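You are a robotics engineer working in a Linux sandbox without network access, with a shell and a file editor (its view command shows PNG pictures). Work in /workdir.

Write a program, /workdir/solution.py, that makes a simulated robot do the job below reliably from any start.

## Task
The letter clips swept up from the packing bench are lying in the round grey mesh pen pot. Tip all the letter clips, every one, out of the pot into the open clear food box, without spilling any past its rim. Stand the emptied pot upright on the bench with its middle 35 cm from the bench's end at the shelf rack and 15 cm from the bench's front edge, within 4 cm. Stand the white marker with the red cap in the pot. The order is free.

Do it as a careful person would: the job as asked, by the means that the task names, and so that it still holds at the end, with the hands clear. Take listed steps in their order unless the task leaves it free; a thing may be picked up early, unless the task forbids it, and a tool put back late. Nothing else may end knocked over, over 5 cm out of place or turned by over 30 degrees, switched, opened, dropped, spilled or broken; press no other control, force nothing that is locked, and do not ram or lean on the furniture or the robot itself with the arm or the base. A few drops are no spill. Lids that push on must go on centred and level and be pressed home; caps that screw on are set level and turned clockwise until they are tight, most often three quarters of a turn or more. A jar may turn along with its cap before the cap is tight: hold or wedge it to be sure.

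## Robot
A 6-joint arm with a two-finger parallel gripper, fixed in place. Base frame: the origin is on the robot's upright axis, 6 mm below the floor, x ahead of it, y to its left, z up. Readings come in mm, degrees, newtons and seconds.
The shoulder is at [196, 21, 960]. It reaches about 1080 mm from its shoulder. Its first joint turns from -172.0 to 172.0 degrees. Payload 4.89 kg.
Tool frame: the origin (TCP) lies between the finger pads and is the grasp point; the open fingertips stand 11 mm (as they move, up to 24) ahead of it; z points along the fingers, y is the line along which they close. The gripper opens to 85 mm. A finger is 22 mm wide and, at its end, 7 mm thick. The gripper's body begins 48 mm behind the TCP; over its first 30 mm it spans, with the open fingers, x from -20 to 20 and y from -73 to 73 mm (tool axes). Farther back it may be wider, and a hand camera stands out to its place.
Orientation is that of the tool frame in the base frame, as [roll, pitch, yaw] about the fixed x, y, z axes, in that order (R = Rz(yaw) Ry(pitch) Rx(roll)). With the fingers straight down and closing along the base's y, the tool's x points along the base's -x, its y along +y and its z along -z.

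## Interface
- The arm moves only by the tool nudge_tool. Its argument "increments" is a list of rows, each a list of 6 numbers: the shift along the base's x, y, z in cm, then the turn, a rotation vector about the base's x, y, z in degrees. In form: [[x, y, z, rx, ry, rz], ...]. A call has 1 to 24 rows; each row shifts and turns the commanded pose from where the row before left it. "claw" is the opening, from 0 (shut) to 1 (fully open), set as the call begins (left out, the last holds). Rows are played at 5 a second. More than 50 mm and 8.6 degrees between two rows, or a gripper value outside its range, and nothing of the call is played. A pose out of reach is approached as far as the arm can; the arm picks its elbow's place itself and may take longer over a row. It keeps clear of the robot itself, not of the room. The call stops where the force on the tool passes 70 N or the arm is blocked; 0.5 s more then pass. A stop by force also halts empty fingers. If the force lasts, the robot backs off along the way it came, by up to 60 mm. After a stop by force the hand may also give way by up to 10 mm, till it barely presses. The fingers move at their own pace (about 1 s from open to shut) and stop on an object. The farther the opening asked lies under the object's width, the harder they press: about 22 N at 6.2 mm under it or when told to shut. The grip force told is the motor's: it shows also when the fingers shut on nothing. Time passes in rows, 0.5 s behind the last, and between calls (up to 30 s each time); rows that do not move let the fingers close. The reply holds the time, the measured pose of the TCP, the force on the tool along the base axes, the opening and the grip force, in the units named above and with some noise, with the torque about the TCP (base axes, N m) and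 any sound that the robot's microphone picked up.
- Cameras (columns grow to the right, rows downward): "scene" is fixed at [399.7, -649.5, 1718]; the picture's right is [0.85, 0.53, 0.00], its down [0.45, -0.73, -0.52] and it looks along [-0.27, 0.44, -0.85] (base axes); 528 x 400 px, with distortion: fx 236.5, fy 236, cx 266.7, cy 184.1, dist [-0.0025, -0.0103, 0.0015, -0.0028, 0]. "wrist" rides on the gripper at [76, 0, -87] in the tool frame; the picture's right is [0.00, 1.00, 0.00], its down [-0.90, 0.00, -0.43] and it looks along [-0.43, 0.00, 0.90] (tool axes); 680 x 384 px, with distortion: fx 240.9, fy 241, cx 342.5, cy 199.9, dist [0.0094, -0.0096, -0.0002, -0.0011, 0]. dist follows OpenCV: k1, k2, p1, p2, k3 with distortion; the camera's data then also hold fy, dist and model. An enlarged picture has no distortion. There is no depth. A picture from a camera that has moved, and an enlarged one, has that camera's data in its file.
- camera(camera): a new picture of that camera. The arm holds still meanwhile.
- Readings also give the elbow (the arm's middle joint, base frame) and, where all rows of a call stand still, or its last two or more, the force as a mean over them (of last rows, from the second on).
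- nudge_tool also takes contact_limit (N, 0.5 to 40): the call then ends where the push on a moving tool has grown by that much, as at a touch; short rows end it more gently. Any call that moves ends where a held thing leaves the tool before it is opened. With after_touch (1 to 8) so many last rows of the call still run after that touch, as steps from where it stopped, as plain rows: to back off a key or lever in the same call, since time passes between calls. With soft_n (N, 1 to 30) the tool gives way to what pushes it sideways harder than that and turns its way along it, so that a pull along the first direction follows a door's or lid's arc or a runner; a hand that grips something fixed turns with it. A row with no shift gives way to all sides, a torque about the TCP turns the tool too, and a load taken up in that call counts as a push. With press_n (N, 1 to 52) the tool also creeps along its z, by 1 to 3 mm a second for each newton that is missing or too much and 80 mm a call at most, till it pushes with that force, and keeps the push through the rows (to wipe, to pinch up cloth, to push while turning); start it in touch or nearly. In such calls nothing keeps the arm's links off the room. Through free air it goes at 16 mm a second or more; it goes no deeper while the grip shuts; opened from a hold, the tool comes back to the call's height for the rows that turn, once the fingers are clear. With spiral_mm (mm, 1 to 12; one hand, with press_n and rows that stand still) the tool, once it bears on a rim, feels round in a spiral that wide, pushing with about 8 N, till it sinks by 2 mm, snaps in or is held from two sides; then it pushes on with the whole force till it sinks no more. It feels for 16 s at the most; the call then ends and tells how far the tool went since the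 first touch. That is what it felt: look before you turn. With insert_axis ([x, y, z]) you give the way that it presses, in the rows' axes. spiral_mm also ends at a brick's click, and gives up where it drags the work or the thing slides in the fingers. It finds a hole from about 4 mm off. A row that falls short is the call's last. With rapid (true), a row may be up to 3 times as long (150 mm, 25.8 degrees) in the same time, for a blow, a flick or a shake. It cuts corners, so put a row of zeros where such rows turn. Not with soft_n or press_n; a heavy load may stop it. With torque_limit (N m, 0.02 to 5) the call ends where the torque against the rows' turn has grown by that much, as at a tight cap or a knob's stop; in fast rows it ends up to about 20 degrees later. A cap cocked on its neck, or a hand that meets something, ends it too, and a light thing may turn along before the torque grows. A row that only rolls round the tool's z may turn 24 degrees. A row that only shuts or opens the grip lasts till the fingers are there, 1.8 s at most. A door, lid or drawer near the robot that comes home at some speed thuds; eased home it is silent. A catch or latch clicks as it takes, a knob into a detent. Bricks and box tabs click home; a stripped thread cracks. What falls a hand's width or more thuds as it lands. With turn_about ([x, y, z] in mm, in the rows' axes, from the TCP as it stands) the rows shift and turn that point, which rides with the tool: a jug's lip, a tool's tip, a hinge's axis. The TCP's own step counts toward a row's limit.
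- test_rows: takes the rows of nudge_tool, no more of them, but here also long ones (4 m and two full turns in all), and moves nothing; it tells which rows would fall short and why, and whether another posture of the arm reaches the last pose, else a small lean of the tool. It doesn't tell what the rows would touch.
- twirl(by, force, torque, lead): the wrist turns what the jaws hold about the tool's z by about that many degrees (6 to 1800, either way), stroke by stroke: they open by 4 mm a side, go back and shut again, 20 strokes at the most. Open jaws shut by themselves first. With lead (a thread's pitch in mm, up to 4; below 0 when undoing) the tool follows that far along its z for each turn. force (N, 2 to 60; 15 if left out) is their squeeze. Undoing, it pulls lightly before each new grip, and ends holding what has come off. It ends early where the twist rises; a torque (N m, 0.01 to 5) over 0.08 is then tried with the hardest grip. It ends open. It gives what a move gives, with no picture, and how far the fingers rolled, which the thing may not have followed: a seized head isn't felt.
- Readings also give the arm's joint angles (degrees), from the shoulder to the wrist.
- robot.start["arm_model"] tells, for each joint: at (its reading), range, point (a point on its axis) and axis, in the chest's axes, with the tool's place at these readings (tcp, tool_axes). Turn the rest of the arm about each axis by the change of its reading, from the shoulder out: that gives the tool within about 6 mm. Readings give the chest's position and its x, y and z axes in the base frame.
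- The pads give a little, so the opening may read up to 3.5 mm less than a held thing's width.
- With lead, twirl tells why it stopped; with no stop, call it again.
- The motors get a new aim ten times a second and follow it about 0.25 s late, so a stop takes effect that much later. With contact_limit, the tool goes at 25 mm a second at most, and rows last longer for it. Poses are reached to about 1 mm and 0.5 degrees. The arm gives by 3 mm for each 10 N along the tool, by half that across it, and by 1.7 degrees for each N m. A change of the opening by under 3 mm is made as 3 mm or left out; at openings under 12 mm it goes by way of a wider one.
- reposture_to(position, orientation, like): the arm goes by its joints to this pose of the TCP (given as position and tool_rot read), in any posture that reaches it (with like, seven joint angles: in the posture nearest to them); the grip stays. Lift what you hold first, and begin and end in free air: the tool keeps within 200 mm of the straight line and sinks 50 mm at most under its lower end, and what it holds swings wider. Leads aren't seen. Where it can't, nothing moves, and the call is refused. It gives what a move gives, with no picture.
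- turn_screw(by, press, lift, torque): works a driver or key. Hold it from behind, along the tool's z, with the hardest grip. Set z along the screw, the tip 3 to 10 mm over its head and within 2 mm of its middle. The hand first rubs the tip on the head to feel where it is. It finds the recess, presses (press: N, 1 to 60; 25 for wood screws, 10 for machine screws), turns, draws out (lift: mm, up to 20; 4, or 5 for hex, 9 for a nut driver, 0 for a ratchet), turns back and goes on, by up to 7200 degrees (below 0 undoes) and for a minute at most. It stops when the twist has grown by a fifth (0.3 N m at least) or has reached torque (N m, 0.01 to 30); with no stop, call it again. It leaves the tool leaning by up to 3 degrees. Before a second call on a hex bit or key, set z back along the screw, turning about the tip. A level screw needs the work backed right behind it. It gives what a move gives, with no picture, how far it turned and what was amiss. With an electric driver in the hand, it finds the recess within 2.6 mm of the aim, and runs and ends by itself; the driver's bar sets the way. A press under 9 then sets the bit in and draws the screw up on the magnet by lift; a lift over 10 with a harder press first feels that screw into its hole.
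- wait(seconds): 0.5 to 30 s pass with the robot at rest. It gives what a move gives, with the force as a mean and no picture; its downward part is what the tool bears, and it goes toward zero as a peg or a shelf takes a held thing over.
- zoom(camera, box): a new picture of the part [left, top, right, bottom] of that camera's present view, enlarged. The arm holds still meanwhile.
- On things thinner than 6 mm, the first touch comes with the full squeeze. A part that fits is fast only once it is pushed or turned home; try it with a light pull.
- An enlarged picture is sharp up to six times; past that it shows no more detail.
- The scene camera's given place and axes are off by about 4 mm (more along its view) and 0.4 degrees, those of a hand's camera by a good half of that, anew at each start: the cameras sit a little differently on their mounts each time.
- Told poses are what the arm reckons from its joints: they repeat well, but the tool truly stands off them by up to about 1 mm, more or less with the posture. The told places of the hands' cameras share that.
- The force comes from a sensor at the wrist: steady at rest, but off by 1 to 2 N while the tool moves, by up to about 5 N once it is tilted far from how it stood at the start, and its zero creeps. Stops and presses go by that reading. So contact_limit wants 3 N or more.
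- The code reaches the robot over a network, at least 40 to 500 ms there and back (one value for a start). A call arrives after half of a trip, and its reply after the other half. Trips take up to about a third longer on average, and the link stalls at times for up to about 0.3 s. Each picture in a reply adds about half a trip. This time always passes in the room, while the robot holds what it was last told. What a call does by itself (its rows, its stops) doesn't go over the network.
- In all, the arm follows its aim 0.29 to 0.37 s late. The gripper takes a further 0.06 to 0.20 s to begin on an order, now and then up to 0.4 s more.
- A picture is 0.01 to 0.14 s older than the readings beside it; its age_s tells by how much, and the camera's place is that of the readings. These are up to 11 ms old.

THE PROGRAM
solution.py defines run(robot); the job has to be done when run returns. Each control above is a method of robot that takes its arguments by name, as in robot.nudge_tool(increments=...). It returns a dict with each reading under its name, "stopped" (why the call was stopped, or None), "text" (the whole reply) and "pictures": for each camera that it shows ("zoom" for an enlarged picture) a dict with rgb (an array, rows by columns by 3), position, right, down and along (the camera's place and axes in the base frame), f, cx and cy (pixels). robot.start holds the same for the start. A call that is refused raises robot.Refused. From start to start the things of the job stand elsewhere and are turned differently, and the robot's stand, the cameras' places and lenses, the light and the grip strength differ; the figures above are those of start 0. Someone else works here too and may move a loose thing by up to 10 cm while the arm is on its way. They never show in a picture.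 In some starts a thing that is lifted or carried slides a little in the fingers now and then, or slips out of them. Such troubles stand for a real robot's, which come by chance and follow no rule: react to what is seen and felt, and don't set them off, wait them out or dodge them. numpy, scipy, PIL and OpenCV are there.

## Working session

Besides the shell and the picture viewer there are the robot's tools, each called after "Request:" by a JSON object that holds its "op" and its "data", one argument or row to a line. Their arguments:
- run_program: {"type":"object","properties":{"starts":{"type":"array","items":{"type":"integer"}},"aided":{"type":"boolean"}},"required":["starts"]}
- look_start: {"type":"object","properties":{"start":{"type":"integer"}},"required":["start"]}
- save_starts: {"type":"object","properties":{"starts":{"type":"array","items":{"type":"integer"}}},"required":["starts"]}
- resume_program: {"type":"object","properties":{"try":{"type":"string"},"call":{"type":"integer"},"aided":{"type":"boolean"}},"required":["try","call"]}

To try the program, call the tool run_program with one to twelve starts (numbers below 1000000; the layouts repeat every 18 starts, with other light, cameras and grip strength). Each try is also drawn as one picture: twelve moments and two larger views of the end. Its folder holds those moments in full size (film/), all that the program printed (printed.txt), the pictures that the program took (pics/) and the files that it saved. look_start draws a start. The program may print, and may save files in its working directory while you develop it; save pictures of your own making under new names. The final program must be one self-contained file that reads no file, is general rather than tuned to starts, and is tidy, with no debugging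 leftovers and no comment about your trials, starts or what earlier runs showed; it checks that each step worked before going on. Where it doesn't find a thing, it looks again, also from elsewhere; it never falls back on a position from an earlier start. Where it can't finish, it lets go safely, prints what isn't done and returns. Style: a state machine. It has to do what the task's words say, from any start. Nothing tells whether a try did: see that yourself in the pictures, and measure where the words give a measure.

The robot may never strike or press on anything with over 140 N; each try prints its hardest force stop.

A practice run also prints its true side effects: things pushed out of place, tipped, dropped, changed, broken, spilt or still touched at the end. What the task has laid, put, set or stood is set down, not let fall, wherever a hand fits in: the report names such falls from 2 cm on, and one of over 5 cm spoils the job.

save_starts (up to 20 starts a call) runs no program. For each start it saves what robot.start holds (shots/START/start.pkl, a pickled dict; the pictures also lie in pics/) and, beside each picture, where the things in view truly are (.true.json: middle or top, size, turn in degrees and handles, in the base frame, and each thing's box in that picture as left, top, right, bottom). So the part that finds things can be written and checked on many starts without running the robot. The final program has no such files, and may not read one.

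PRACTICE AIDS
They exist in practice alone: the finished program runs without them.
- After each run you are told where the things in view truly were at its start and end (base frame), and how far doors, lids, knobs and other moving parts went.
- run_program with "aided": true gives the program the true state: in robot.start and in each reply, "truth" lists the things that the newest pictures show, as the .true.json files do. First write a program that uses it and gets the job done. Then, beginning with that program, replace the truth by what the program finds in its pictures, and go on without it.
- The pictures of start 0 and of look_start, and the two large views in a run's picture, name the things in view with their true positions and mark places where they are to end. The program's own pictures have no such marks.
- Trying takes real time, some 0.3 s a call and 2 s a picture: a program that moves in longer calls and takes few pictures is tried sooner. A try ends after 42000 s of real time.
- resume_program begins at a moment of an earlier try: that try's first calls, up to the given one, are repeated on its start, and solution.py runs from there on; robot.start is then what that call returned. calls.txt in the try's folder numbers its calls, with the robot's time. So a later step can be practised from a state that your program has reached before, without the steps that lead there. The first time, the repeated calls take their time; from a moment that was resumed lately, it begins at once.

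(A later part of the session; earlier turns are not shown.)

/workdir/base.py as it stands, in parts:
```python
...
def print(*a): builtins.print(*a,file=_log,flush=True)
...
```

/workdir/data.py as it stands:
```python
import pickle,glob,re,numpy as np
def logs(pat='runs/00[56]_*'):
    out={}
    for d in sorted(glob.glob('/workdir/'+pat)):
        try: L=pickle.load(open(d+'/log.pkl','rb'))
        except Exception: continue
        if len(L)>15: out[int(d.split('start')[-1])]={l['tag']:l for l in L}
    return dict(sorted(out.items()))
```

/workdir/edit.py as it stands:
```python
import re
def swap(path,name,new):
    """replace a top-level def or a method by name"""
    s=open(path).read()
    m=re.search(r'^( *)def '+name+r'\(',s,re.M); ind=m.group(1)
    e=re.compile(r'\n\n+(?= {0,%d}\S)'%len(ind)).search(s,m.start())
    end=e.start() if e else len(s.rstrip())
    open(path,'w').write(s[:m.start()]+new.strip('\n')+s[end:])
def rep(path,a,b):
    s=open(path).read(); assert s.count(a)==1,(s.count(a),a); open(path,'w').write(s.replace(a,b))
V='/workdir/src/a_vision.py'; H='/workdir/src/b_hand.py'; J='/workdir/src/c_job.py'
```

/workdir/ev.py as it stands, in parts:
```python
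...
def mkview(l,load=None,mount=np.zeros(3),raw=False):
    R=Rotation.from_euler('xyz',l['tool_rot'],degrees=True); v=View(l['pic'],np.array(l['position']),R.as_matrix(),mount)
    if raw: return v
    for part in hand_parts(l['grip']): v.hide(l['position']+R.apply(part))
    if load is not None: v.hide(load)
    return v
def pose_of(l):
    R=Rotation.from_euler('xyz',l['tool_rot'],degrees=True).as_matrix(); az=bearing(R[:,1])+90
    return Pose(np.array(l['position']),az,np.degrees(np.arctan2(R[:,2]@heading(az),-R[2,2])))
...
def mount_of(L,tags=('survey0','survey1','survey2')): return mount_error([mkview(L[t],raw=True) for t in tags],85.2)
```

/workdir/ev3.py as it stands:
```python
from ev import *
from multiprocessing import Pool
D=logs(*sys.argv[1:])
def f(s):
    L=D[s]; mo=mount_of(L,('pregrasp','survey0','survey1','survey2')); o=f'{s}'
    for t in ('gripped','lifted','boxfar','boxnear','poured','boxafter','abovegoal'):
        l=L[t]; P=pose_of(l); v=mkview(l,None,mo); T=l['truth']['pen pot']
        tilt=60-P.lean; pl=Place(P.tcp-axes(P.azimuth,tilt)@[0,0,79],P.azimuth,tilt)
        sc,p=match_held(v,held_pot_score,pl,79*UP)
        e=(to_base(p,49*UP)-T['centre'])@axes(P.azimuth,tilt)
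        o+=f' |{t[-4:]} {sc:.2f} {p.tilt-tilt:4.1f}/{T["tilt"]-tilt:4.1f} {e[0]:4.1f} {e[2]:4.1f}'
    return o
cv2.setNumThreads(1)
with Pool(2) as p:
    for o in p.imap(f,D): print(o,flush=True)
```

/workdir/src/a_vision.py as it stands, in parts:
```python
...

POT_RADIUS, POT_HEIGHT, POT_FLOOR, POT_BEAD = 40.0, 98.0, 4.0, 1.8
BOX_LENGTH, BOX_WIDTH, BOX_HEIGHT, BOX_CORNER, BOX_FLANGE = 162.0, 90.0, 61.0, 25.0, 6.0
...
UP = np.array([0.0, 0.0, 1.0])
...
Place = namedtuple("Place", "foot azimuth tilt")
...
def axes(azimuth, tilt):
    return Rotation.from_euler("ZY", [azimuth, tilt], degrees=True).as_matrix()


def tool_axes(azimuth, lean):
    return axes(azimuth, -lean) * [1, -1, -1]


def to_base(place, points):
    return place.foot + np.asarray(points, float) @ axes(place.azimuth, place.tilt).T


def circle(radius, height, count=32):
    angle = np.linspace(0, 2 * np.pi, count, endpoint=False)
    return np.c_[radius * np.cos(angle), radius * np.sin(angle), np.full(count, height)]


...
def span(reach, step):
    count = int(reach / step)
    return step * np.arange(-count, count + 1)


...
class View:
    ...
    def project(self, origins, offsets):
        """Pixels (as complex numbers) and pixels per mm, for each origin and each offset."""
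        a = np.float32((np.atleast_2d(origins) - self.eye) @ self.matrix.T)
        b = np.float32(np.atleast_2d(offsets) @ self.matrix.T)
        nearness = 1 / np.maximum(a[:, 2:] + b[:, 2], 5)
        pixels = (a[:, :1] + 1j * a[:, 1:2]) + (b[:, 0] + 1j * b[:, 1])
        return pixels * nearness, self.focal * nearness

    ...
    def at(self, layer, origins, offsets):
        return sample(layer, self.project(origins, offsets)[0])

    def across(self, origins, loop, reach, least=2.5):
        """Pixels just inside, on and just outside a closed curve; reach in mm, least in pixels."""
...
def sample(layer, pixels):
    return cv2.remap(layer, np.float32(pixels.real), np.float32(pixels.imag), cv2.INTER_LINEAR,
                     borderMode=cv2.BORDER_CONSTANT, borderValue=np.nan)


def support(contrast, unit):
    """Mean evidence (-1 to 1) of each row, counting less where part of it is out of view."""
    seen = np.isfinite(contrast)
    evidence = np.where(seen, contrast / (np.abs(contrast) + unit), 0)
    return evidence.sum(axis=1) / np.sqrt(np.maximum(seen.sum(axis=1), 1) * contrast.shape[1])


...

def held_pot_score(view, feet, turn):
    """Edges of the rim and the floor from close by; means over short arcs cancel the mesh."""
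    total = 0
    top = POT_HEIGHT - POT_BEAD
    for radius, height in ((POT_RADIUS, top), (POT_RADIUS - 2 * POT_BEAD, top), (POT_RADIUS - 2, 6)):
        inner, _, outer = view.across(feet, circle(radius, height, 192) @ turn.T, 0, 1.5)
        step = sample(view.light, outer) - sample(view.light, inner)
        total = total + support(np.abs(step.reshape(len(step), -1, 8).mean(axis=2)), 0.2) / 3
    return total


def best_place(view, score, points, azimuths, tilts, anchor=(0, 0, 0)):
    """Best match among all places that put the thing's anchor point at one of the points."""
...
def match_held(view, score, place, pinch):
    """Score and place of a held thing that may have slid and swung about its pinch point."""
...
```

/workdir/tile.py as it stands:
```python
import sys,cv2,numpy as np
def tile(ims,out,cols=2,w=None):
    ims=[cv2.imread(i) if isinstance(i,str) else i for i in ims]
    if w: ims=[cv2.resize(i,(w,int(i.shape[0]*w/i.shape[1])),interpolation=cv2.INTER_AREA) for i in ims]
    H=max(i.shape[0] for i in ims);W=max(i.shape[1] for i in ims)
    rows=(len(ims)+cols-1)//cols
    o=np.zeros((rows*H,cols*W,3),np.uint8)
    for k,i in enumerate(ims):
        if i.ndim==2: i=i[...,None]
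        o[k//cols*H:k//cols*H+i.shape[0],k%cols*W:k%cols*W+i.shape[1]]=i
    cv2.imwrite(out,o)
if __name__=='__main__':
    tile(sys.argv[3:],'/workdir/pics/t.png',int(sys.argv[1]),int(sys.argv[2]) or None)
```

```bash
cd /workdir && cat > v1.py <<'E'
from ev import *
from tile import tile
D=logs()
def und(l):
    p=l['pic']; K=np.array([[p['f'],0,p['cx']],[0,p['fy'],p['cy']],[0,0,1]]); return cv2.undistort(np.ascontiguousarray(p['rgb'][...,::-1]),K,np.array(p['dist']))
def draw(im,v,pts,c,k=1):
    for z in v.project(np.zeros(3),pts)[0][0]: cv2.circle(im,(int((z.real+.5)*k),int((z.imag+.5)*k)),1,c,-1)
if __name__=='__main__':
  ims=[]
  for s,t in ((3,'lifted'),(3,'boxfar'),(4,'abovegoal'),(1,'poured')):
    L=D[s]; l=L[t]; mo=mount_of(L,('pregrasp','survey0','survey1','survey2')); v=mkview(l,None,mo); P=pose_of(l); T=l['truth']['pen pot']
    tilt=T['tilt']*(-1 if t=='abovegoal' else 1)
    pl=Place(np.array(T['centre'])-axes(P.azimuth,tilt)@[0,0,49],P.azimuth,tilt)
    im=cv2.resize(und(l),None,fx=1.4,fy=1.4,interpolation=cv2.INTER_CUBIC)
    for r,h,c in ((41,96,(0,0,255)),(37,96,(0,255,0)),(38,6,(255,0,0))): draw(im,v,to_base(pl,circle(r,h,60)),c,1.4)
    ims.append(im)
  tile(ims,'pics/t.png',2)
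E
python3 v1.py
```

```text
(no output)
```

View /workdir/pics/t.png

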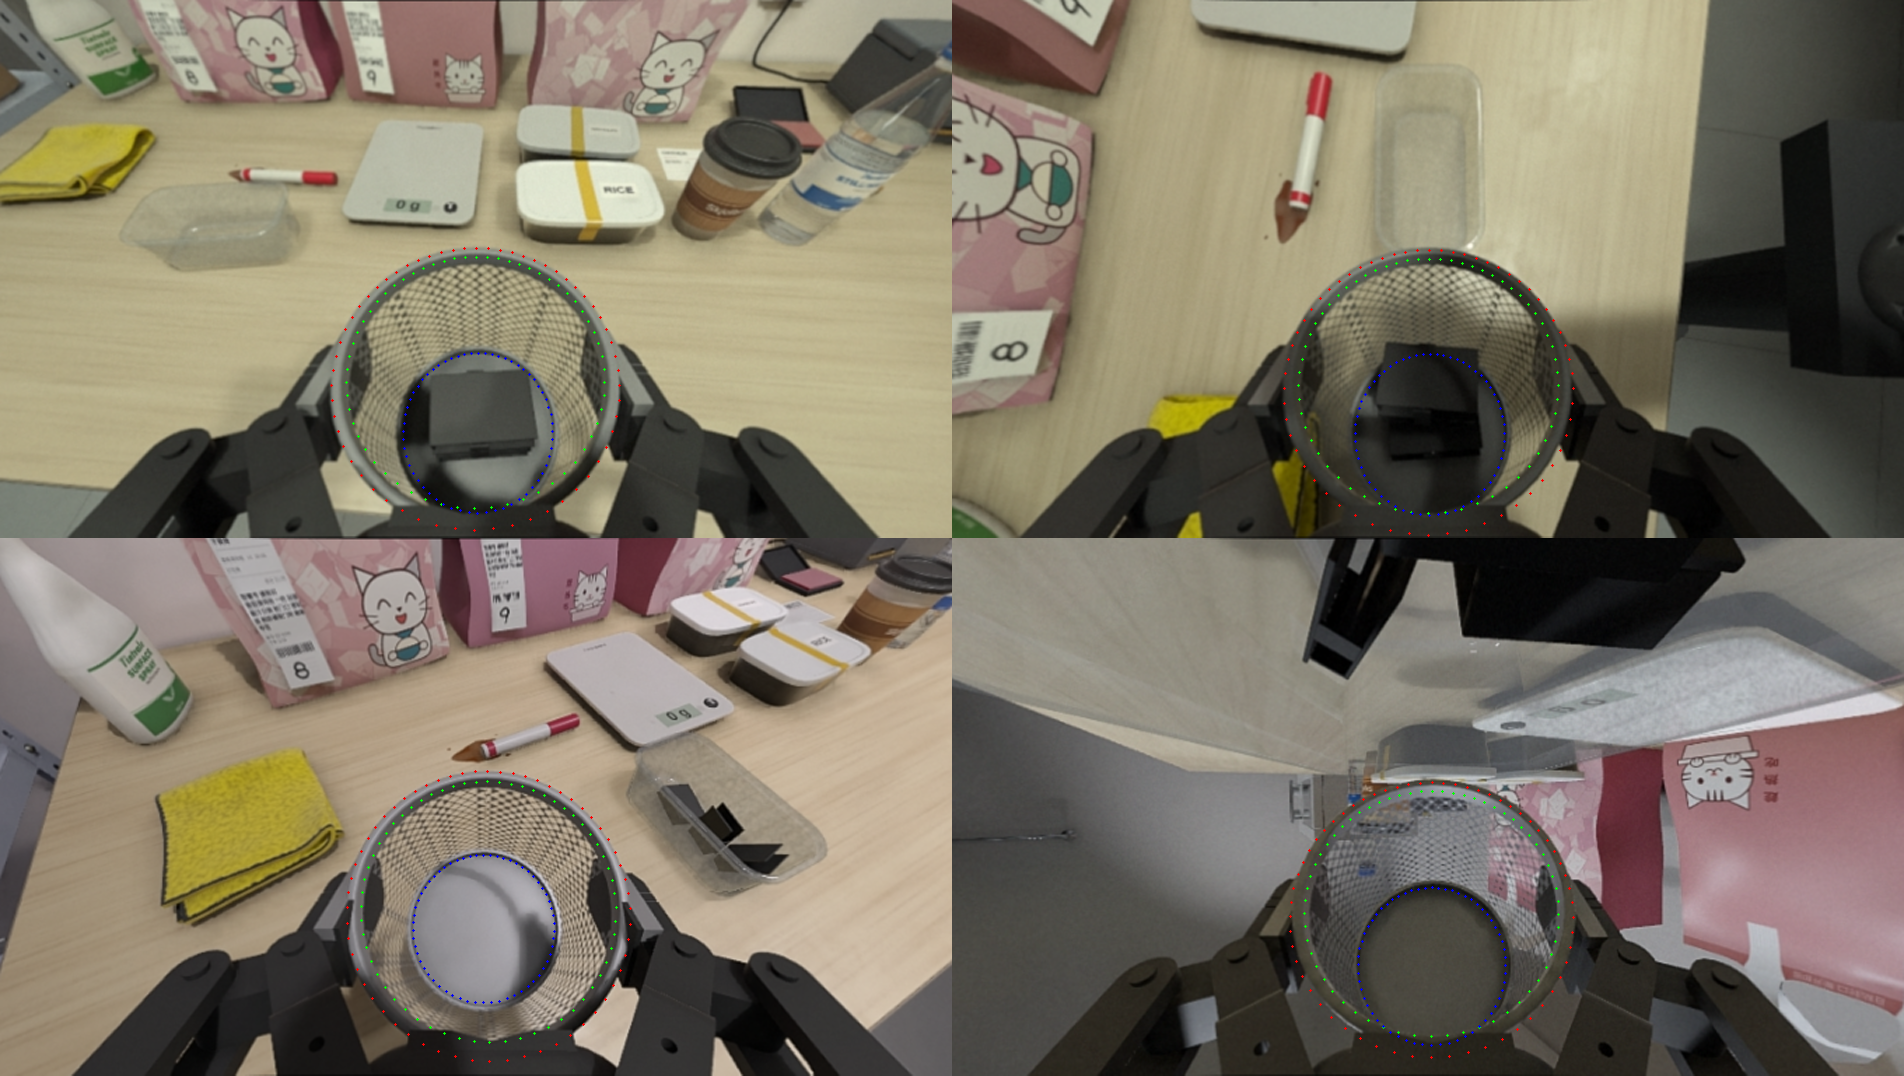

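```bash
cd /workdir && cat > ev4.py <<'E'
from ev import *
D=logs()
rs=np.arange(33,44,1.); hs=list(np.arange(0,16,2.))+list(np.arange(88,101,2.))
for lay in ('yellow','light'):
  acc=np.zeros((len(hs),len(rs)));n=0
  for s,L in D.items():
    mo=mount_of(L,('pregrasp','survey0','survey1','survey2'))
    for t in ('lifted','boxafter','abovegoal'):
        if s==10 and t=='abovegoal': continue
        l=L[t]; v=mkview(l,None,mo); P=pose_of(l); T=l['truth']['pen pot']; tilt=T['tilt']*(-1 if t=='abovegoal' else 1)
        turn=axes(P.azimuth,tilt); foot=np.array(T['centre'])-turn@[0,0,49]; n+=1
        for i,h in enumerate(hs):
            for j,r in enumerate(rs):
                a,_,b=v.across(foot,circle(r,h,192)@turn.T,0,1.5); L_=getattr(v,lay)
                st=(sample(L_,b)-sample(L_,a)).reshape(1,-1,8).mean(axis=2)
                acc[i,j]+=support(st,0.05 if lay=='yellow' else 0.2)[0]
  print(lay,rs)
  for h,row in zip(hs,acc/n): print(int(h),np.int32(row*100))
E
python3 ev4.py
```

```text
yellow [33. 34. 35. 36. 37. 38. 39. 40. 41. 42. 43.]
0 [-1 -1 -1 -1 -1 -2 -3  1 16 32 42]
2 [-1 -1 -1 -1 -1 -3 -2  9 28 40 45]
4 [-1 -1 -1 -1 -2 -4  3 22 38 45 45]
6 [-1 -1 -1 -2 -4 -1 15 34 44 46 43]
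8 [-1 -1 -1 -3 -3  8 28 42 47 45 38]
10 [-1 -1 -2 -4  2 21 38 47 47 41 29]
12 [-1 -2 -3  0 14 33 45 48 44 33 17]
14 [-2 -3 -2  8 26 41 48 46 38 22  7]
88 [ -1  -1   0  -1  -4 -14 -24 -29 -28 -20 -13]
90 [ -1   0  -1  -7 -18 -26 -30 -25 -16 -11  -2]
92 [  0  -2 -10 -22 -28 -29 -21 -13  -9   4  23]
94 [ -3 -14 -25 -29 -26 -16 -12  -5  13  31  37]
96 [-17 -27 -29 -22 -14 -10   0  23  37  37  26]
98 [-27 -27 -18 -13  -7   9  31  39  34  18   5]
100 [-23 -16 -11  -2  19  36  38  26  10   2   2]
light [33. 34. 35. 36. 37. 38. 39. 40. 41. 42. 43.]
0 [ -8 -10 -12 -12 -11 -13 -13  -5  15  36  38]
2 [ -9 -11 -12 -11 -13 -16 -12   7  34  40  33]
4 [-10 -12 -12 -12 -16 -16  -2  28  41  37  26]
6 [-11 -11 -12 -15 -19 -11  19  41  41  30  18]
8 [-11 -12 -14 -19 -17   6  38  44  35  22  11]
10 [-11 -13 -18 -21  -6  31  45  40  26  14   5]
12 [-12 -16 -22 -15  18  43  44  30  17   7   0]
14 [-15 -21 -20   5  36  46  36  20  10   2  -1]
88 [  0   0  -1   0   0  -8 -26 -32 -19   2  17]
90 [  0  -1   0   0 -14 -31 -30 -11   9  22  27]
92 [  0   0  -3 -21 -33 -25  -1  15  27  27  17]
94 [  0  -8 -26 -32 -16   5  22  29  23  11  13]
96 [-14 -29 -27  -7  12  27  29  16  12  14   6]
98 [-29 -21  -1  19  30  24  11  15  11   1  -1]
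100 [-14   5  25  29  17  13  15   6   0  -1  -1]
```

```bash
cd /workdir && python3 - <<'E'
from edit import *
swap(V,'held_pot_score','''
def held_pot_score(view, feet, turn):
    """From close by: the rim's outline, and the wood showing through the mesh between two bands."""
    total = 0
    for radius, height, sign in ((POT_RADIUS + 1, POT_HEIGHT - POT_BEAD, 1), (POT_RADIUS, POT_BAND, 1),
                                 (POT_RADIUS, POT_HEIGHT - POT_BAND, -1)):
        inner, _, outer = view.across(feet, circle(radius, height, 128) @ turn.T, 0, 1.5)
        for layer, unit in ((view.yellow, 0.08), (view.light, 0.3)):
            step = sign * (sample(layer, outer) - sample(layer, inner))
            total = total + support(step.reshape(len(step), -1, 4).mean(axis=2), unit) / 6
    return total
''')
rep(V,"POT_RADIUS, POT_HEIGHT, POT_FLOOR, POT_BEAD = 40.0, 98.0, 4.0, 1.8","POT_RADIUS, POT_HEIGHT, POT_FLOOR, POT_BEAD, POT_BAND = 40.0, 98.0, 4.0, 1.8, 10.0")
rep('ev3.py','''o+=f' |{t[-4:]} {sc:.2f} {p.tilt-tilt:4.1f}/{T["tilt"]-tilt:4.1f}''','''o+=f' |{t[-4:]} {sc:.2f} {p.tilt-tilt:4.1f}/{T["tilt"]*(-1 if t=="abovegoal" else 1)-tilt:4.1f}''')
E
time python3 ev3.py
```

```text
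0 |pped 0.29  2.0/-0.2  2.4 -2.2 |fted 0.25  1.5/-0.2  1.5 -2.4 |xfar 0.28  1.5/ 0.1  0.7 -1.5 |near 0.25  2.5/-0.2  1.2 -2.1 |ured 0.15 -2.5/-5.9  4.3 -7.0 |fter 0.31 -6.0/-5.9 -0.7 -0.5 |goal 0.30 -3.5/-5.9  4.1 -4.1
1 |pped 0.24  1.0/ 0.1  0.4 -3.5 |fted 0.27  2.0/ 0.0  2.3 -3.1 |xfar 0.27  0.5/ 0.1  2.4 -1.9 |near 0.25  1.0/ 0.9  2.0 -2.2 |ured 0.16  5.0/-0.0  6.1 -7.8 |fter 0.28  0.0/ 0.8  1.3 -0.9 |goal 0.35  2.0/ 0.0  2.1 -2.4
2 |pped 0.23  2.0/ 0.1  2.9 -2.4 |fted 0.28  2.5/ 0.6  2.3 -2.0 |xfar 0.31  1.0/-0.1  0.6 -1.4 |near 0.27  2.0/-0.0  0.4 -0.7 |ured 0.17  0.5/-3.0  4.2 -4.8 |fter 0.34 -3.0/-2.8  0.7 -0.0 |goal 0.34 -8.5/-10.0  2.3 -1.7
3 |pped 0.35  1.5/ 0.0  2.1 -2.3 |fted 0.34  1.5/ 0.0  2.1 -2.6 |xfar 0.30  1.0/ 0.0  3.8 -3.2 |near 0.27  0.5/-0.0  3.9 -3.0 |ured 0.09 -1.0/ 0.1  1.9 -12.1 |fter 0.31  1.5/-0.1  1.6 -1.2 |goal 0.31  2.0/ 0.0  4.0 -4.9
4 |pped 0.33  1.5/ 0.0  2.0 -1.3 |fted 0.26  1.5/ 0.0  2.2 -2.6 |xfar 0.29 -6.5/-7.0  0.1 -0.8 |near 0.22 -6.0/-7.9  1.2 -2.1 |ured 0.12 -4.5/-7.1  4.5 -6.8 |fter 0.30 -6.0/-7.0  2.3 -3.6 |goal 0.32 -10.5/-12.0  1.5 -2.2
5 |pped 0.32  1.5/ 0.1  1.3 -0.9 |fted 0.31  1.5/ 0.0  1.2 -0.9 |xfar 0.27 -0.5/-2.1  2.0 -2.9 |near 0.24 -1.0/-1.1  2.0 -2.8 |ured 0.15  2.0/-1.2  3.4 -5.6 |fter 0.30  0.0/-1.8  1.2 -2.1 |goal 0.30  0.0/-2.0  1.8 -1.9
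6 |pped 0.33  2.0/ 0.2  2.8 -2.7 |fted 0.33  2.0/ 0.3  2.6 -3.0 |xfar 0.24  1.5/ 0.2  4.2 -1.7 |near 0.26 -0.5/-0.1  2.0  0.2 |ured 0.11  4.0/-0.1 -4.8 16.3 |fter 0.27  2.0/ 0.1  2.6 -1.4 |goal 0.34  2.5/-1.1  2.9 -3.2
7 |pped 0.27  2.0/ 0.2  2.3 -3.1 |fted 0.25  2.0/ 0.7  2.7 -3.5 |xfar 0.28  1.5/-0.0  0.9 -0.1 |near 0.23  2.0/-0.3  1.8 -1.4 |ured 0.12  4.5/-0.1  6.9 -8.7 |fter 0.32  1.5/-0.0  1.9 -1.5 |goal 0.27  1.5/-0.1  1.5 -2.1
8 |pped 0.32  0.5/ 0.0  0.3  1.2 |fted 0.29  1.0/ 0.0  2.5 -1.2 |xfar 0.36 -2.5/-2.2  0.7 -0.9 |near 0.31 -1.5/-3.0  0.3 -0.5 |ured 0.17  0.5/-3.0  2.7 -5.1 |fter 0.37 -2.0/-2.1  0.8 -1.4 |goal 0.36 -0.5/-2.0  2.3 -1.9
9 |pped 0.33  2.0/ 0.0  3.3 -2.7 |fted 0.28  1.5/ 1.0  2.8 -2.8 |xfar 0.30  0.5/ 0.2  3.7 -3.9 |near 0.27  0.0/-0.3  1.6 -2.3 |ured 0.15  3.0/ 0.3  3.1 -3.8 |fter 0.31  0.5/-0.2  2.5 -3.4 |goal 0.34 -2.5/-4.0  2.1 -2.1
10 |pped 0.34  1.5/-0.3  1.0 -0.9 |fted 0.34  1.5/ 0.1  1.0 -1.1 |xfar 0.37 -1.0/-0.0  1.6 -0.5 |near 0.34  0.5/-0.0  3.6 -2.1 |ured 0.17  1.5/ 0.3 -0.6  0.5 |fter 0.39 -0.5/-0.4  2.1 -1.0 |goal 0.02 11.0/-19.5 258.3 972.2
11 |pped 0.35  2.5/ 0.1  2.1 -1.6 |fted 0.34  2.5/ 0.0  3.0 -2.8 |xfar 0.30  0.0/-0.1  1.8 -1.7 |near 0.28 -0.5/ 0.4  1.3 -1.4 |ured 0.09 -1.0/-0.4  1.9 -10.9 |fter 0.33  2.0/ 0.4  1.4 -1.3 |goal 0.32  2.5/-0.1  3.2 -4.4
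12 |pped 0.25  1.0/-0.1  0.4 -0.3 |fted 0.25  2.5/ 0.0  3.2 -2.9 |xfar 0.31  1.0/-0.1  2.9 -2.6 |near 0.28  2.0/-0.1  1.7 -2.2 |ured 0.18  3.5/-0.2  4.0 -5.6 |fter 0.33  1.5/ 0.1  3.0 -2.6 |goal 0.32  1.5/-0.3  1.7 -1.7
real	0m40.439s
user	1m5.098s
sys	0m4.968s
```

```bash
cd /workdir && cat > ev5.py <<'E'
from ev import *
from multiprocessing import Pool
D=logs(); cases=[]
for s,L in D.items():
    mo=mount_of(L,('pregrasp','survey0','survey1','survey2'))
    for t in ('boxfar','abovegoal'):
        if s==10 and t=='abovegoal': continue
        l=L[t]; cases.append((t,pose_of(l),mkview(l,None,mo),l['truth']['pen pot']))
def f(prm):
    def sc_(view, feet, turn):
        total = 0
        for radius, height, sign in prm:
            inner, _, outer = view.across(feet, circle(radius, height, 96) @ turn.T, 0, 1.5)
            for layer, unit in ((view.yellow, 0.08), (view.light, 0.3)):
                step = sign * (sample(layer, outer) - sample(layer, inner))
                total = total + support(step.reshape(len(step), -1, 4).mean(axis=2), unit) / 6
        return total
    E=[]
    for t,P,v,T in cases:
        tilt=60-P.lean; pl=Place(P.tcp-axes(P.azimuth,tilt)@[0,0,79],P.azimuth,tilt)
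        sc,p=match_held(v,sc_,pl,79*UP); e=(to_base(p,49*UP)-T['centre'])@axes(P.azimuth,tilt)
        E.append([100*sc,p.tilt-T['tilt']*(-1 if t=='abovegoal' else 1),e[0],e[2]])
    return f'{prm} {np.mean(E,0)} {np.std(E,0)} {np.abs(E).max(0)}'
cv2.setNumThreads(1)
with Pool(2) as p:
    for o in p.imap(f,[((41,96.2,1),(40,b,1),(r,h,-1)) for b,r,h in ((9,40,88),(11.5,40,88),(10,39,89),(11,39,89))]+[((40.3,97,1),(40,b,1),(r,h,-1)) for b,r,h in ((11,40,88),(11,39,89))]): print(o,flush=True)
E
time python3 ev5.py
```

```text
((41, 96.2, 1), (40, 9, 1), (40, 88, -1)) [30.9  0.9  2.3 -2.2] [3.1 0.8 1.4 1.4] [36.6  2.1  5.2  4.6]
((41, 96.2, 1), (40, 11.5, 1), (40, 88, -1)) [31.1  2.4  3.1 -3.4] [3.1 1.1 1.4 1.6] [37.4  5.1  5.2  5.6]
((41, 96.2, 1), (40, 10, 1), (39, 89, -1)) [31.4  1.5  2.5 -2.4] [3.1 0.9 1.3 1.4] [37.5  3.1  4.9  5.3]
((41, 96.2, 1), (40, 11, 1), (39, 89, -1)) [31.4  2.   2.8 -2.9] [3.1 1.  1.3 1.5] [37.6  4.6  5.1  6.3]
((40.3, 97, 1), (40, 11, 1), (40, 88, -1)) [30.9  2.2  2.7 -3. ] [3.1 1.1 1.4 1.6] [37.2  4.1  4.8  5.4]
((40.3, 97, 1), (40, 11, 1), (39, 89, -1)) [31.3  2.   2.4 -2.4] [3.1 1.  1.3 1.5] [37.5  4.6  4.4  4.6]
real	0m50.485s
user	1m21.936s
sys	0m9.841s
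```

```bash
cd /workdir && python3 - <<'E'
from edit import *
s=open('ev5.py').read()
s=s[:s.index("    for o in p.imap")]+"    for o in p.imap(f,[((40,97,1),(39,9,1),(39,89,-1)),((40,97,1),(39,8,1),(39,90,-1)),((40,96.2,1),(39,9,1),(39,89,-1)),((40,97,1),(39,10,1),(39,88,-1))]): print(o,flush=True)\n"
open('ev5.py','w').write(s)
E
python3 ev5.py
cat > v2.py <<'E'
from v1 import *
ims=[]
for s,t in ((3,'markerheld'),(3,'overpot'),(3,'inpot'),(3,'final'),(5,'markerheld'),(5,'overpot')):
    L=D[s]; l=L[t]; ims.append(und(l))
tile(ims,'pics/t.png',2)
for s,L in D.items():
    o=f'{s}'
    for t in ('markerheld','overpot','inpot'):
        l=L[t]; P=pose_of(l); T=l['truth']['marker pen']; o+=f" | {(np.array(T['centre'])-P.tcp)@tool_axes(P.azimuth,P.lean)} {T['tilt']}"
    print(o)
E
python3 v2.py
```

```text
((40, 97, 1), (39, 9, 1), (39, 89, -1)) [30.5 -0.9  0.2  1.1] [3.1 1.1 1.8 1.8] [35.8  3.5  4.3  3.6]
((40, 97, 1), (39, 8, 1), (39, 90, -1)) [29.  -2.2 -1.1  2.1] [2.8 1.1 1.3 1.7] [33.9  5.7  3.4  6.1]
((40, 96.2, 1), (39, 9, 1), (39, 89, -1)) [29.6 -0.9 -0.2  1.7] [2.9 1.2 1.7 1.9] [34.8  3.   4.5  5. ]
((40, 97, 1), (39, 10, 1), (39, 88, -1)) [31.   0.2  1.4 -0.1] [3.1 1.  1.2 1.3] [36.2  2.1  3.9  3.4]
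0 | [34.9 -1.1 48.2] 89 | [34.9 -0.9 48.4] 1 | [34.5 -0.9 48.4] 1
1 | [36.3 -0.7 48. ] 90 | [35.3 -0.9 47.3] 0 | [35.2 -1.3 47.5] 0
2 | [36.4 -0.6 47.7] 90 | [35.3 -0.5 47.4] 1 | [35.9 -1.2 47.9] 1
3 | [35.  -1.  48.1] 89 | [34.5 -1.2 48.4] 0 | [35.8 -1.4 48.2] 1
4 | [36.  -1.1 48.9] 90 | [36.4 -1.4 49.2] 0 | [36.6 -1.5 48.8] 0
5 | [34.7 -0.6 49. ] 90 | [35.2 -1.3 48.8] 1 | [35.9 -0.3 48.2] 1
6 | [35.7 -1.5 47.5] 90 | [34.7 -0.5 46.4] 1 | [34.3 -0.4 46.7] 1
7 | [34.5 -1.  48.1] 90 | [35.1 -1.1 47.6] 0 | [34.2 -1.1 47.6] 0
8 | [34.6 -0.2 48.5] 90 | [36.2 -1.8 48.7] 1 | [35.8 -1.  48.1] 1
9 | [35.2 -0.7 48.1] 90 | [35.1 -0.7 47.7] 1 | [35.4 -0.8 48.3] 1
10 | [36.1 -0.8 47.5] 90 | [35.9 -1.3 48. ] 0 | [35.7 -1.6 47.6] 1
11 | [35.2 -1.1 47.6] 90 | [35.3 -1.5 48.1] 0 | [35.7 -1.  47.6] 1
12 | [34.7 -1.1 48.2] 90 | [34.8 -0.4 48.2] 1 | [35.7 -0.4 48.5] 1
```

View /workdir/pics/t.png

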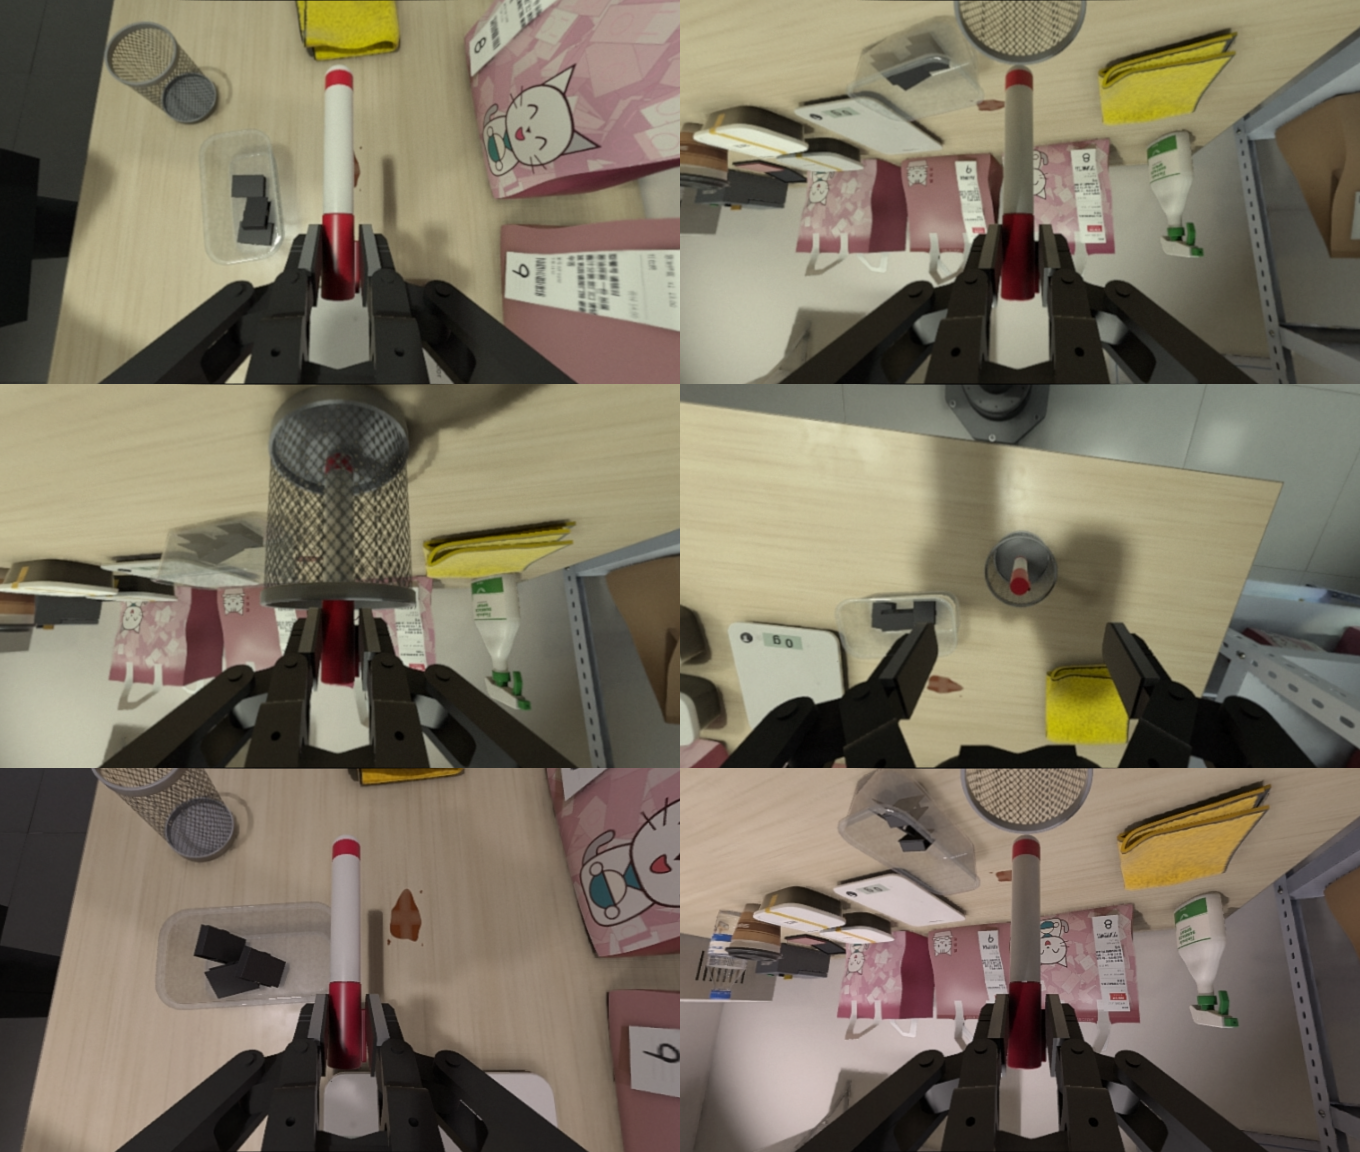

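```bash
cd /workdir && python3 - <<'E'
from edit import *
swap(V,'held_pot_score','''
def held_pot_score(view, feet, turn):
    """From close by: the rim's outline, and the wood showing through the mesh between two bands."""
    total = 0
    for radius, height, sign in ((POT_RADIUS, POT_HEIGHT - 1, 1), (POT_RADIUS - 1, POT_BAND, 1),
                                 (POT_RADIUS - 1, POT_HEIGHT - POT_BAND, -1)):
        inner, _, outer = view.across(feet, circle(radius, height, 96) @ turn.T, 0, 1.5)
        for layer, unit in ((view.yellow, 0.08), (view.light, 0.3)):
            step = sign * (sample(layer, outer) - sample(layer, inner))
            total = total + support(step.reshape(len(step), -1, 4).mean(axis=2), unit) / 6
    return total
''')
E
cat > ev6.py <<'E'
from ev import *
D=logs(*sys.argv[1:])
for s,L in D.items():
    mo=mount_of(L,('pregrasp','survey0','survey1','survey2')); o=f'{s}'
    for t in ('markerheld','overpot','inpot'):
      for dt in (0,11):
        l=L[t]; P=pose_of(l); v=mkview(l,None,mo); T=l['truth']['marker pen']
        tilt=-55-P.lean; pin=P.tcp+tool_axes(P.azimuth,P.lean)@[-4,0,17]
        pl=Place(pin-axes(P.azimuth,tilt+dt)@[0,0,110],P.azimuth,tilt+dt)
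        sc,p=match_held(v,marker_score,pl,110*UP)
        e=(to_base(p,59.5*UP)-T['centre'])@axes(P.azimuth,tilt)
        o+=f' |{t[-4:]} {sc:.2f} {p.tilt-tilt:4.1f} {e[0]:4.1f} {e[2]:4.1f}'
    print(o)
E
python3 ev6.py
```

```text
0 |held 0.62  4.0 -5.7 -3.6 |held 0.62  2.0 -8.5 -4.2 |rpot 0.50 -2.5 -8.8 -1.0 |rpot 0.50 -3.5 -9.5 -1.0 |npot 0.51 -0.5 -10.9 -1.4 |npot 0.51 -0.5 -10.9 -1.4
1 |held 0.65  3.5 -4.8 -2.6 |held 0.65  3.5 -4.8 -2.6 |rpot 0.57  1.0 -9.7 -4.9 |rpot 0.57  1.0 -9.7 -4.9 |npot 0.53  1.0 -9.4 -4.9 |npot 0.53  1.0 -9.4 -4.9
2 |held 0.62  3.5 -3.6 -2.7 |held 0.62  3.5 -3.6 -2.7 |rpot 0.56  1.0 -10.1 -4.3 |rpot 0.55  1.5 -6.0 -3.8 |npot 0.50 -0.5 -5.6 -3.1 |npot 0.50 -0.5 -5.6 -3.1
3 |held 0.63  3.0 -5.0 -4.2 |held 0.63  4.5 -2.4 -3.6 |rpot 0.57 -1.0 -8.4 -4.9 |rpot 0.57 -1.0 -8.4 -4.9 |npot 0.49  1.5 -7.6 -0.0 |npot 0.49  1.5 -7.6 -0.0
4 |held 0.66  1.0 -6.2 -2.9 |held 0.66  0.5 -6.3 -2.9 |rpot 0.60 -1.0 -6.4 -2.9 |rpot 0.60 -1.0 -6.4 -2.9 |npot 0.51 -0.5 -7.3 -3.0 |npot 0.51 -0.5 -7.3 -3.0
5 |held 0.63  4.5 -2.5 -3.3 |held 0.63  4.5 -2.5 -3.3 |rpot 0.57  0.5 -8.4 -3.7 |rpot 0.57  0.5 -8.4 -3.7 |npot 0.49 -1.5 -8.5 -3.5 |npot 0.49 -1.5 -8.5 -3.5
6 |held 0.65  1.0 -8.7 -4.0 |held 0.65  2.5 -6.0 -3.5 |rpot 0.53 -2.5 -10.4 -0.9 |rpot 0.53 -2.5 -10.4 -0.9 |npot 0.54 -1.5 -11.8 -2.6 |npot 0.54 -1.5 -11.8 -2.6
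7 |held 0.62  2.0 -5.9 -4.1 |held 0.61  1.0 -5.5 -4.2 |rpot 0.47 -1.0 -10.5 -1.9 |rpot 0.47 -1.0 -10.5 -1.9 |npot 0.52 -2.5 -8.6 -1.5 |npot 0.52 -1.5 -8.5 -1.6
8 |held 0.67 -1.0 -8.4 -4.8 |held 0.67 -1.0 -8.4 -4.8 |rpot 0.57 -0.5 -8.2 -2.9 |rpot 0.57 -0.5 -8.2 -2.9 |npot 0.52 -4.0 -5.8  2.5 |npot 0.52 -4.0 -5.8  2.5
9 |held 0.62  2.5 -4.7 -4.0 |held 0.62  2.5 -4.7 -4.0 |rpot 0.59 -0.5 -9.8 -4.9 |rpot 0.59 -0.5 -9.8 -4.9 |npot 0.49 -0.5 -6.0 -3.8 |npot 0.49 -0.5 -6.0 -3.8
10 |held 0.65 -0.5 -8.6 -4.2 |held 0.65 -0.5 -8.6 -4.2 |rpot 0.60  0.5 -9.4 -4.1 |rpot 0.60  0.5 -9.4 -4.1 |npot 0.57  4.0 -6.7 -3.8 |npot 0.58  3.0 -7.4 -3.9
11 |held 0.61  2.0 -6.2 -4.3 |held 0.61  2.0 -6.2 -4.3 |rpot 0.51  4.5 -6.5 -3.8 |rpot 0.53  2.0 -7.8 -3.9 |npot 0.49  0.0 -6.2 -3.5 |npot 0.49  0.0 -6.2 -3.5
12 |held 0.62  1.5 -6.4 -4.3 |held 0.61  3.0 -4.8 -4.3 |rpot 0.53  3.0 -5.8 -4.3 |rpot 0.52  1.0 -7.6 -4.8 |npot 0.49 -0.5 -6.5 -3.4 |npot 0.50 -1.0 -7.6 -3.4
```

```bash
cd /workdir && python3 - <<'E'
from edit import *
swap(V,'match_held','''
def match_held(view, score, place, pinch, play):
    """Score and place of a held thing that may have swung about its pinch point and slid.

    The play tells how far it can have slid along each of its own axes.
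    """
    grid = np.array(list(product(span(1, 1 / 4), span(1, 1 / 2), span(1, 1 / 8)))) * play
    for scale, turn in ((1, 2.0), (0.3, 0.5)):
        points = to_base(place, pinch + scale * grid)
        value, place = best_place(view, score, points, [place.azimuth],
                                  place.tilt + span(10 * turn, turn), pinch)
    return value, place
''')
rep('ev6.py','pl,110*UP)','pl,110*UP,(1,2,12))')
rep('ev3.py','pl,79*UP)','pl,79*UP,(6,2,12))')
rep('ev3.py',"('gripped','lifted','boxfar','boxnear','poured','boxafter','abovegoal')","('lifted','boxfar','boxnear','boxafter','abovegoal')")
E
python3 ev6.py; python3 ev3.py
```

```text
0 |held 0.60  7.0 -4.2 -3.3 |held 0.61  6.0 -3.6 -3.2 |rpot 0.49  5.0 -2.2  0.5 |rpot 0.49  5.5 -2.6  0.2 |npot 0.48  4.5 -0.6 -1.2 |npot 0.48  4.5  0.2 -0.9
1 |held 0.64  5.5 -3.9 -2.4 |held 0.64  4.5 -3.2 -2.3 |rpot 0.54  6.5 -2.7 -3.6 |rpot 0.54  7.0 -3.7 -3.6 |npot 0.50  6.5 -2.4 -3.6 |npot 0.50  6.5 -3.1 -3.7
2 |held 0.62  5.0 -3.7 -2.6 |held 0.62  5.0 -3.3 -2.5 |rpot 0.54  4.5 -2.6 -3.3 |rpot 0.54  4.5 -3.5 -3.4 |npot 0.46  4.5 -2.7 -0.4 |npot 0.46  2.5 -0.7 -0.9
3 |held 0.63  5.0 -2.1 -3.5 |held 0.62  5.0 -1.9 -3.5 |rpot 0.53  5.5 -2.5 -3.8 |rpot 0.53  5.5 -1.6 -3.7 |npot 0.49  5.5 -3.1  0.7 |npot 0.49  4.0 -0.3 -0.5
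4 |held 0.64  5.0 -2.5 -2.2 |held 0.65  4.5 -2.4 -2.0 |rpot 0.58  4.5 -1.5 -1.8 |rpot 0.58  4.5 -1.2 -1.8 |npot 0.49  3.5  0.6 -1.9 |npot 0.49  3.0  0.1 -1.9
5 |held 0.62  6.0 -2.6 -3.1 |held 0.62  6.0 -2.1 -3.1 |rpot 0.56  5.0 -1.9 -2.5 |rpot 0.56  5.5 -3.2 -2.6 |npot 0.46  3.5 -1.6 -0.4 |npot 0.46  3.5 -2.0 -0.6
6 |held 0.63  4.0 -2.2  0.0 |held 0.63  4.0 -2.4 -0.2 |rpot 0.50  5.0 -3.4 -0.8 |rpot 0.50  4.5 -3.3 -0.7 |npot 0.48  4.0 -1.9 -1.0 |npot 0.48  3.5 -1.6 -0.9
7 |held 0.61  4.0 -1.4 -1.0 |held 0.61  4.0 -1.3 -0.8 |rpot 0.45  4.5 -2.4 -3.5 |rpot 0.46  5.0 -3.3 -3.5 |npot 0.47  3.5 -0.9 -1.5 |npot 0.48  3.0 -0.7 -1.4
8 |held 0.65  4.5 -1.1 -3.6 |held 0.64  5.0 -1.1 -3.6 |rpot 0.56  4.0 -1.9 -1.8 |rpot 0.55  4.5 -2.9 -2.0 |npot 0.49  4.0 -0.1  4.1 |npot 0.49  4.5 -0.7 -0.1
9 |held 0.62  5.0 -2.7 -3.3 |held 0.62  5.0 -2.3 -3.3 |rpot 0.56  5.5 -3.3 -3.6 |rpot 0.56  5.5 -2.8 -3.5 |npot 0.45  3.5 -1.5 -2.8 |npot 0.46  3.0 -1.1 -3.0
10 |held 0.63  4.0 -2.4 -3.0 |held 0.63  4.0 -2.2 -3.0 |rpot 0.57  6.0 -3.2 -2.8 |rpot 0.57  6.0 -3.1 -2.8 |npot 0.57  6.0 -4.3 -3.2 |npot 0.57  5.0 -3.2 -3.1
11 |held 0.60  5.0 -3.1 -3.6 |held 0.60  4.0 -2.5 -3.5 |rpot 0.50  6.5 -4.1 -3.1 |rpot 0.50  6.5 -3.6 -3.1 |npot 0.46  3.5 -2.1 -0.4 |npot 0.46  3.5 -2.0 -0.3
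12 |held 0.60  5.0 -2.3 -3.6 |held 0.60  5.5 -2.3 -3.5 |rpot 0.52  4.5 -0.3 -1.1 |rpot 0.52  3.5 -0.6 -1.0 |npot 0.46  2.5 -0.3  0.9 |npot 0.46  5.0 -2.4  0.9
0 |fted 0.26  0.5/-0.2  0.1  0.9 |xfar 0.29  0.5/ 0.1  1.8 -1.2 |near 0.25  1.0/-0.2 -0.2  0.9 |fter 0.31 -7.0/-5.9 -0.6  0.6 |goal 0.31 -5.5/-5.9  1.1  0.9
1 |fted 0.27  1.0/ 0.0  1.6 -1.2 |xfar 0.26  0.0/ 0.1  3.8 -2.2 |near 0.24  1.0/ 0.9  4.2 -3.8 |fter 0.27  0.0/ 0.8  3.0 -1.9 |goal 0.35  1.0/ 0.0  1.9 -1.0
2 |fted 0.28  0.5/ 0.6  0.3  1.4 |xfar 0.30  1.0/-0.1  1.3 -1.4 |near 0.27 -1.5/-0.0 -0.2  1.4 |fter 0.34 -4.0/-2.8  0.3  1.3 |goal 0.36 -9.5/-10.0  0.4  1.7
3 |fted 0.34  0.5/ 0.0  0.7  0.3 |xfar 0.30  0.5/ 0.0  4.1 -2.3 |near 0.28  0.0/-0.0  3.4 -1.4 |fter 0.31  1.0/-0.1  2.5 -1.1 |goal 0.32  1.0/ 0.0  4.0 -3.8
4 |fted 0.26 -1.0/ 0.0 -1.4  2.4 |xfar 0.29 -7.5/-7.0 -0.6  1.2 |near 0.23 -6.5/-7.9 -0.4  0.7 |fter 0.29 -8.0/-7.0 -1.1  1.6 |goal 0.33 -12.0/-12.0 -0.3  1.0
5 |fted 0.32  0.5/ 0.0  0.2  1.6 |xfar 0.27  0.0/-2.1  1.7 -1.9 |near 0.24 -2.5/-1.1  0.9  0.0 |fter 0.29 -0.5/-1.8  1.4 -1.0 |goal 0.30 -1.5/-2.0  0.5  1.0
6 |fted 0.33  1.0/ 0.3  1.5 -0.9 |xfar 0.25  0.0/ 0.2  3.8  0.0 |near 0.27  0.5/-0.1  3.1 -0.2 |fter 0.28  0.5/ 0.1  2.1  0.2 |goal 0.34  1.0/-1.1  1.6 -0.6
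7 |fted 0.26  0.5/ 0.7  0.3  0.8 |xfar 0.29 -0.0/-0.0  1.3  0.8 |near 0.23 -0.5/-0.3 -0.8  2.9 |fter 0.32  0.5/-0.0  1.3  0.6 |goal 0.27  0.5/-0.1  0.4  0.5
8 |fted 0.30 -0.5/ 0.0  0.6  1.9 |xfar 0.35 -3.5/-2.2 -0.0  1.1 |near 0.31 -2.5/-3.0 -1.0  2.4 |fter 0.36 -3.5/-2.1 -0.3  1.4 |goal 0.36 -1.5/-2.0  1.3  0.4
9 |fted 0.29  0.5/ 1.0  1.3  0.3 |xfar 0.29 -1.0/ 0.2  2.8 -2.1 |near 0.26  0.0/-0.3  2.6 -2.1 |fter 0.29 -0.5/-0.2  2.8 -2.7 |goal 0.33 -3.5/-4.0  1.1  0.2
10 |fted 0.34  1.0/ 0.1  2.5 -1.7 |xfar 0.36 -1.5/-0.0  2.6 -0.4 |near 0.33 -2.0/-0.0  0.6  1.9 |fter 0.38 -2.0/-0.4  0.2  2.1 |goal 0.03 -17.0/-19.5 256.7 986.1
11 |fted 0.34  0.5/ 0.0  1.4  0.3 |xfar 0.30 -1.5/-0.1  0.4  0.9 |near 0.29 -1.5/ 0.4  0.0  1.0 |fter 0.32  1.5/ 0.4  1.8 -0.5 |goal 0.31  0.5/-0.1  0.2  0.5
12 |fted 0.26  0.0/ 0.0 -0.5  2.7 |xfar 0.32 -1.0/-0.1  0.3  1.2 |near 0.29 -1.0/-0.1 -0.9  1.6 |fter 0.34 -1.0/ 0.1 -0.7  2.3 |goal 0.32  1.0/-0.3  1.7 -0.7
```

```bash
cd /workdir && cat > ev7.py <<'E'
from ev import *
D=logs(*sys.argv[1:])
hs=np.arange(-8,142,1.); A={}
for s,L in D.items():
    mo=mount_of(L,('pregrasp','survey0','survey1','survey2')); o=f'{s}'
    for t in ('markerheld','overpot','markertop'):
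        l=L[t]; P=pose_of(l); v=mkview(l,None,mo,raw=True); T=l['truth']['marker pen']
        tilt=-55-P.lean if t!='markertop' else -90; turn=axes(P.azimuth,tilt); foot=T['centre']-turn@[0,0,59.5]
        A.setdefault(t,[]).append(v.at(v.red,foot,np.outer(hs,turn[:,2])+9*turn[:,0])[0])
        for h in (100,6): A.setdefault(t+str(h),[]).append(v.at(v.red,foot,np.outer(np.arange(-15,16),turn[:,1])+h*turn[:,2])[0])
for t,a in A.items():
    m=np.int32(100*np.mean(a,0))
    if len(m)>40: print(t,m[:26],'@84',m[92:104],'@128',m[136:])
    else: print(t,m)
E
python3 ev7.py
```

```text
markerheld [  5   5   5   5   5   5   5   4   4   3   1   3  16  48  89 115 126 129 129 128 126 110  71  31   8   0] @84 [-1 -1 -1 -1  1 22 55 60 59 58 57 57] @128 [116 116 117 114  95  39   8   1   0   0   0   0  -1  -1]
markerheld100 [  0   1   6  13   9   6  16  66 117 134 137 136 132 120  94  56  28  24  47  87 120 135 137 114  72  37  11   1   0   0   0]
markerheld6 [  5   4   4   4   5  11  32  72 104 122 131 134 133 128 123 119 115 115 118 124 127 121  96  53  21   8   5   5   5   5   4]
overpot [  5   5   5   4   3   2   1   0   0   1   3   8  22  53  85 100 103 103 101 101 101  92  61  27  10   6] @84 [  1   1   0   1   6  40 101 134 140 141 141 140] @128 [133 132 132 121  77  29   6   2   1   1   1   1   2   2]
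overpot100 [  6   7  10  16  16  14  20  52  88 108 120 124 125 129 131 136 142 147 148 140 120  92  64  48  37  23  11   7   6   6   6]
overpot6 [  5   5   4   4   5   9  22  44  62  72  77  80  83  88  93  97 100 103 103 102  98  88  65  35  14   6   5   4   4   4   4]
markertop [ 47  46  46  45  43  40  37  30  19   7   3   9  28  60  92 107 108 108 107 105  97  76  42  15   3   0] @84 [ 0  0  0  1  9 27 55 80 91 94 96 96] @128 [99 99 96 88 70 44 24 13  8  7  6  7  7  7]
markertop100 [  7   7   8   9  14  26  48  75  99 113 120 122 119 106  87  70  65  75  95 113 124 126 116  91  58  31  16   9   7   6   6]
markertop6 [ 33  33  33  34  36  40  50  70  93 111 120 124 123 115 100  86  80  86 100 113 120 119 109  81  48  24  12   6   5   5   5]
```

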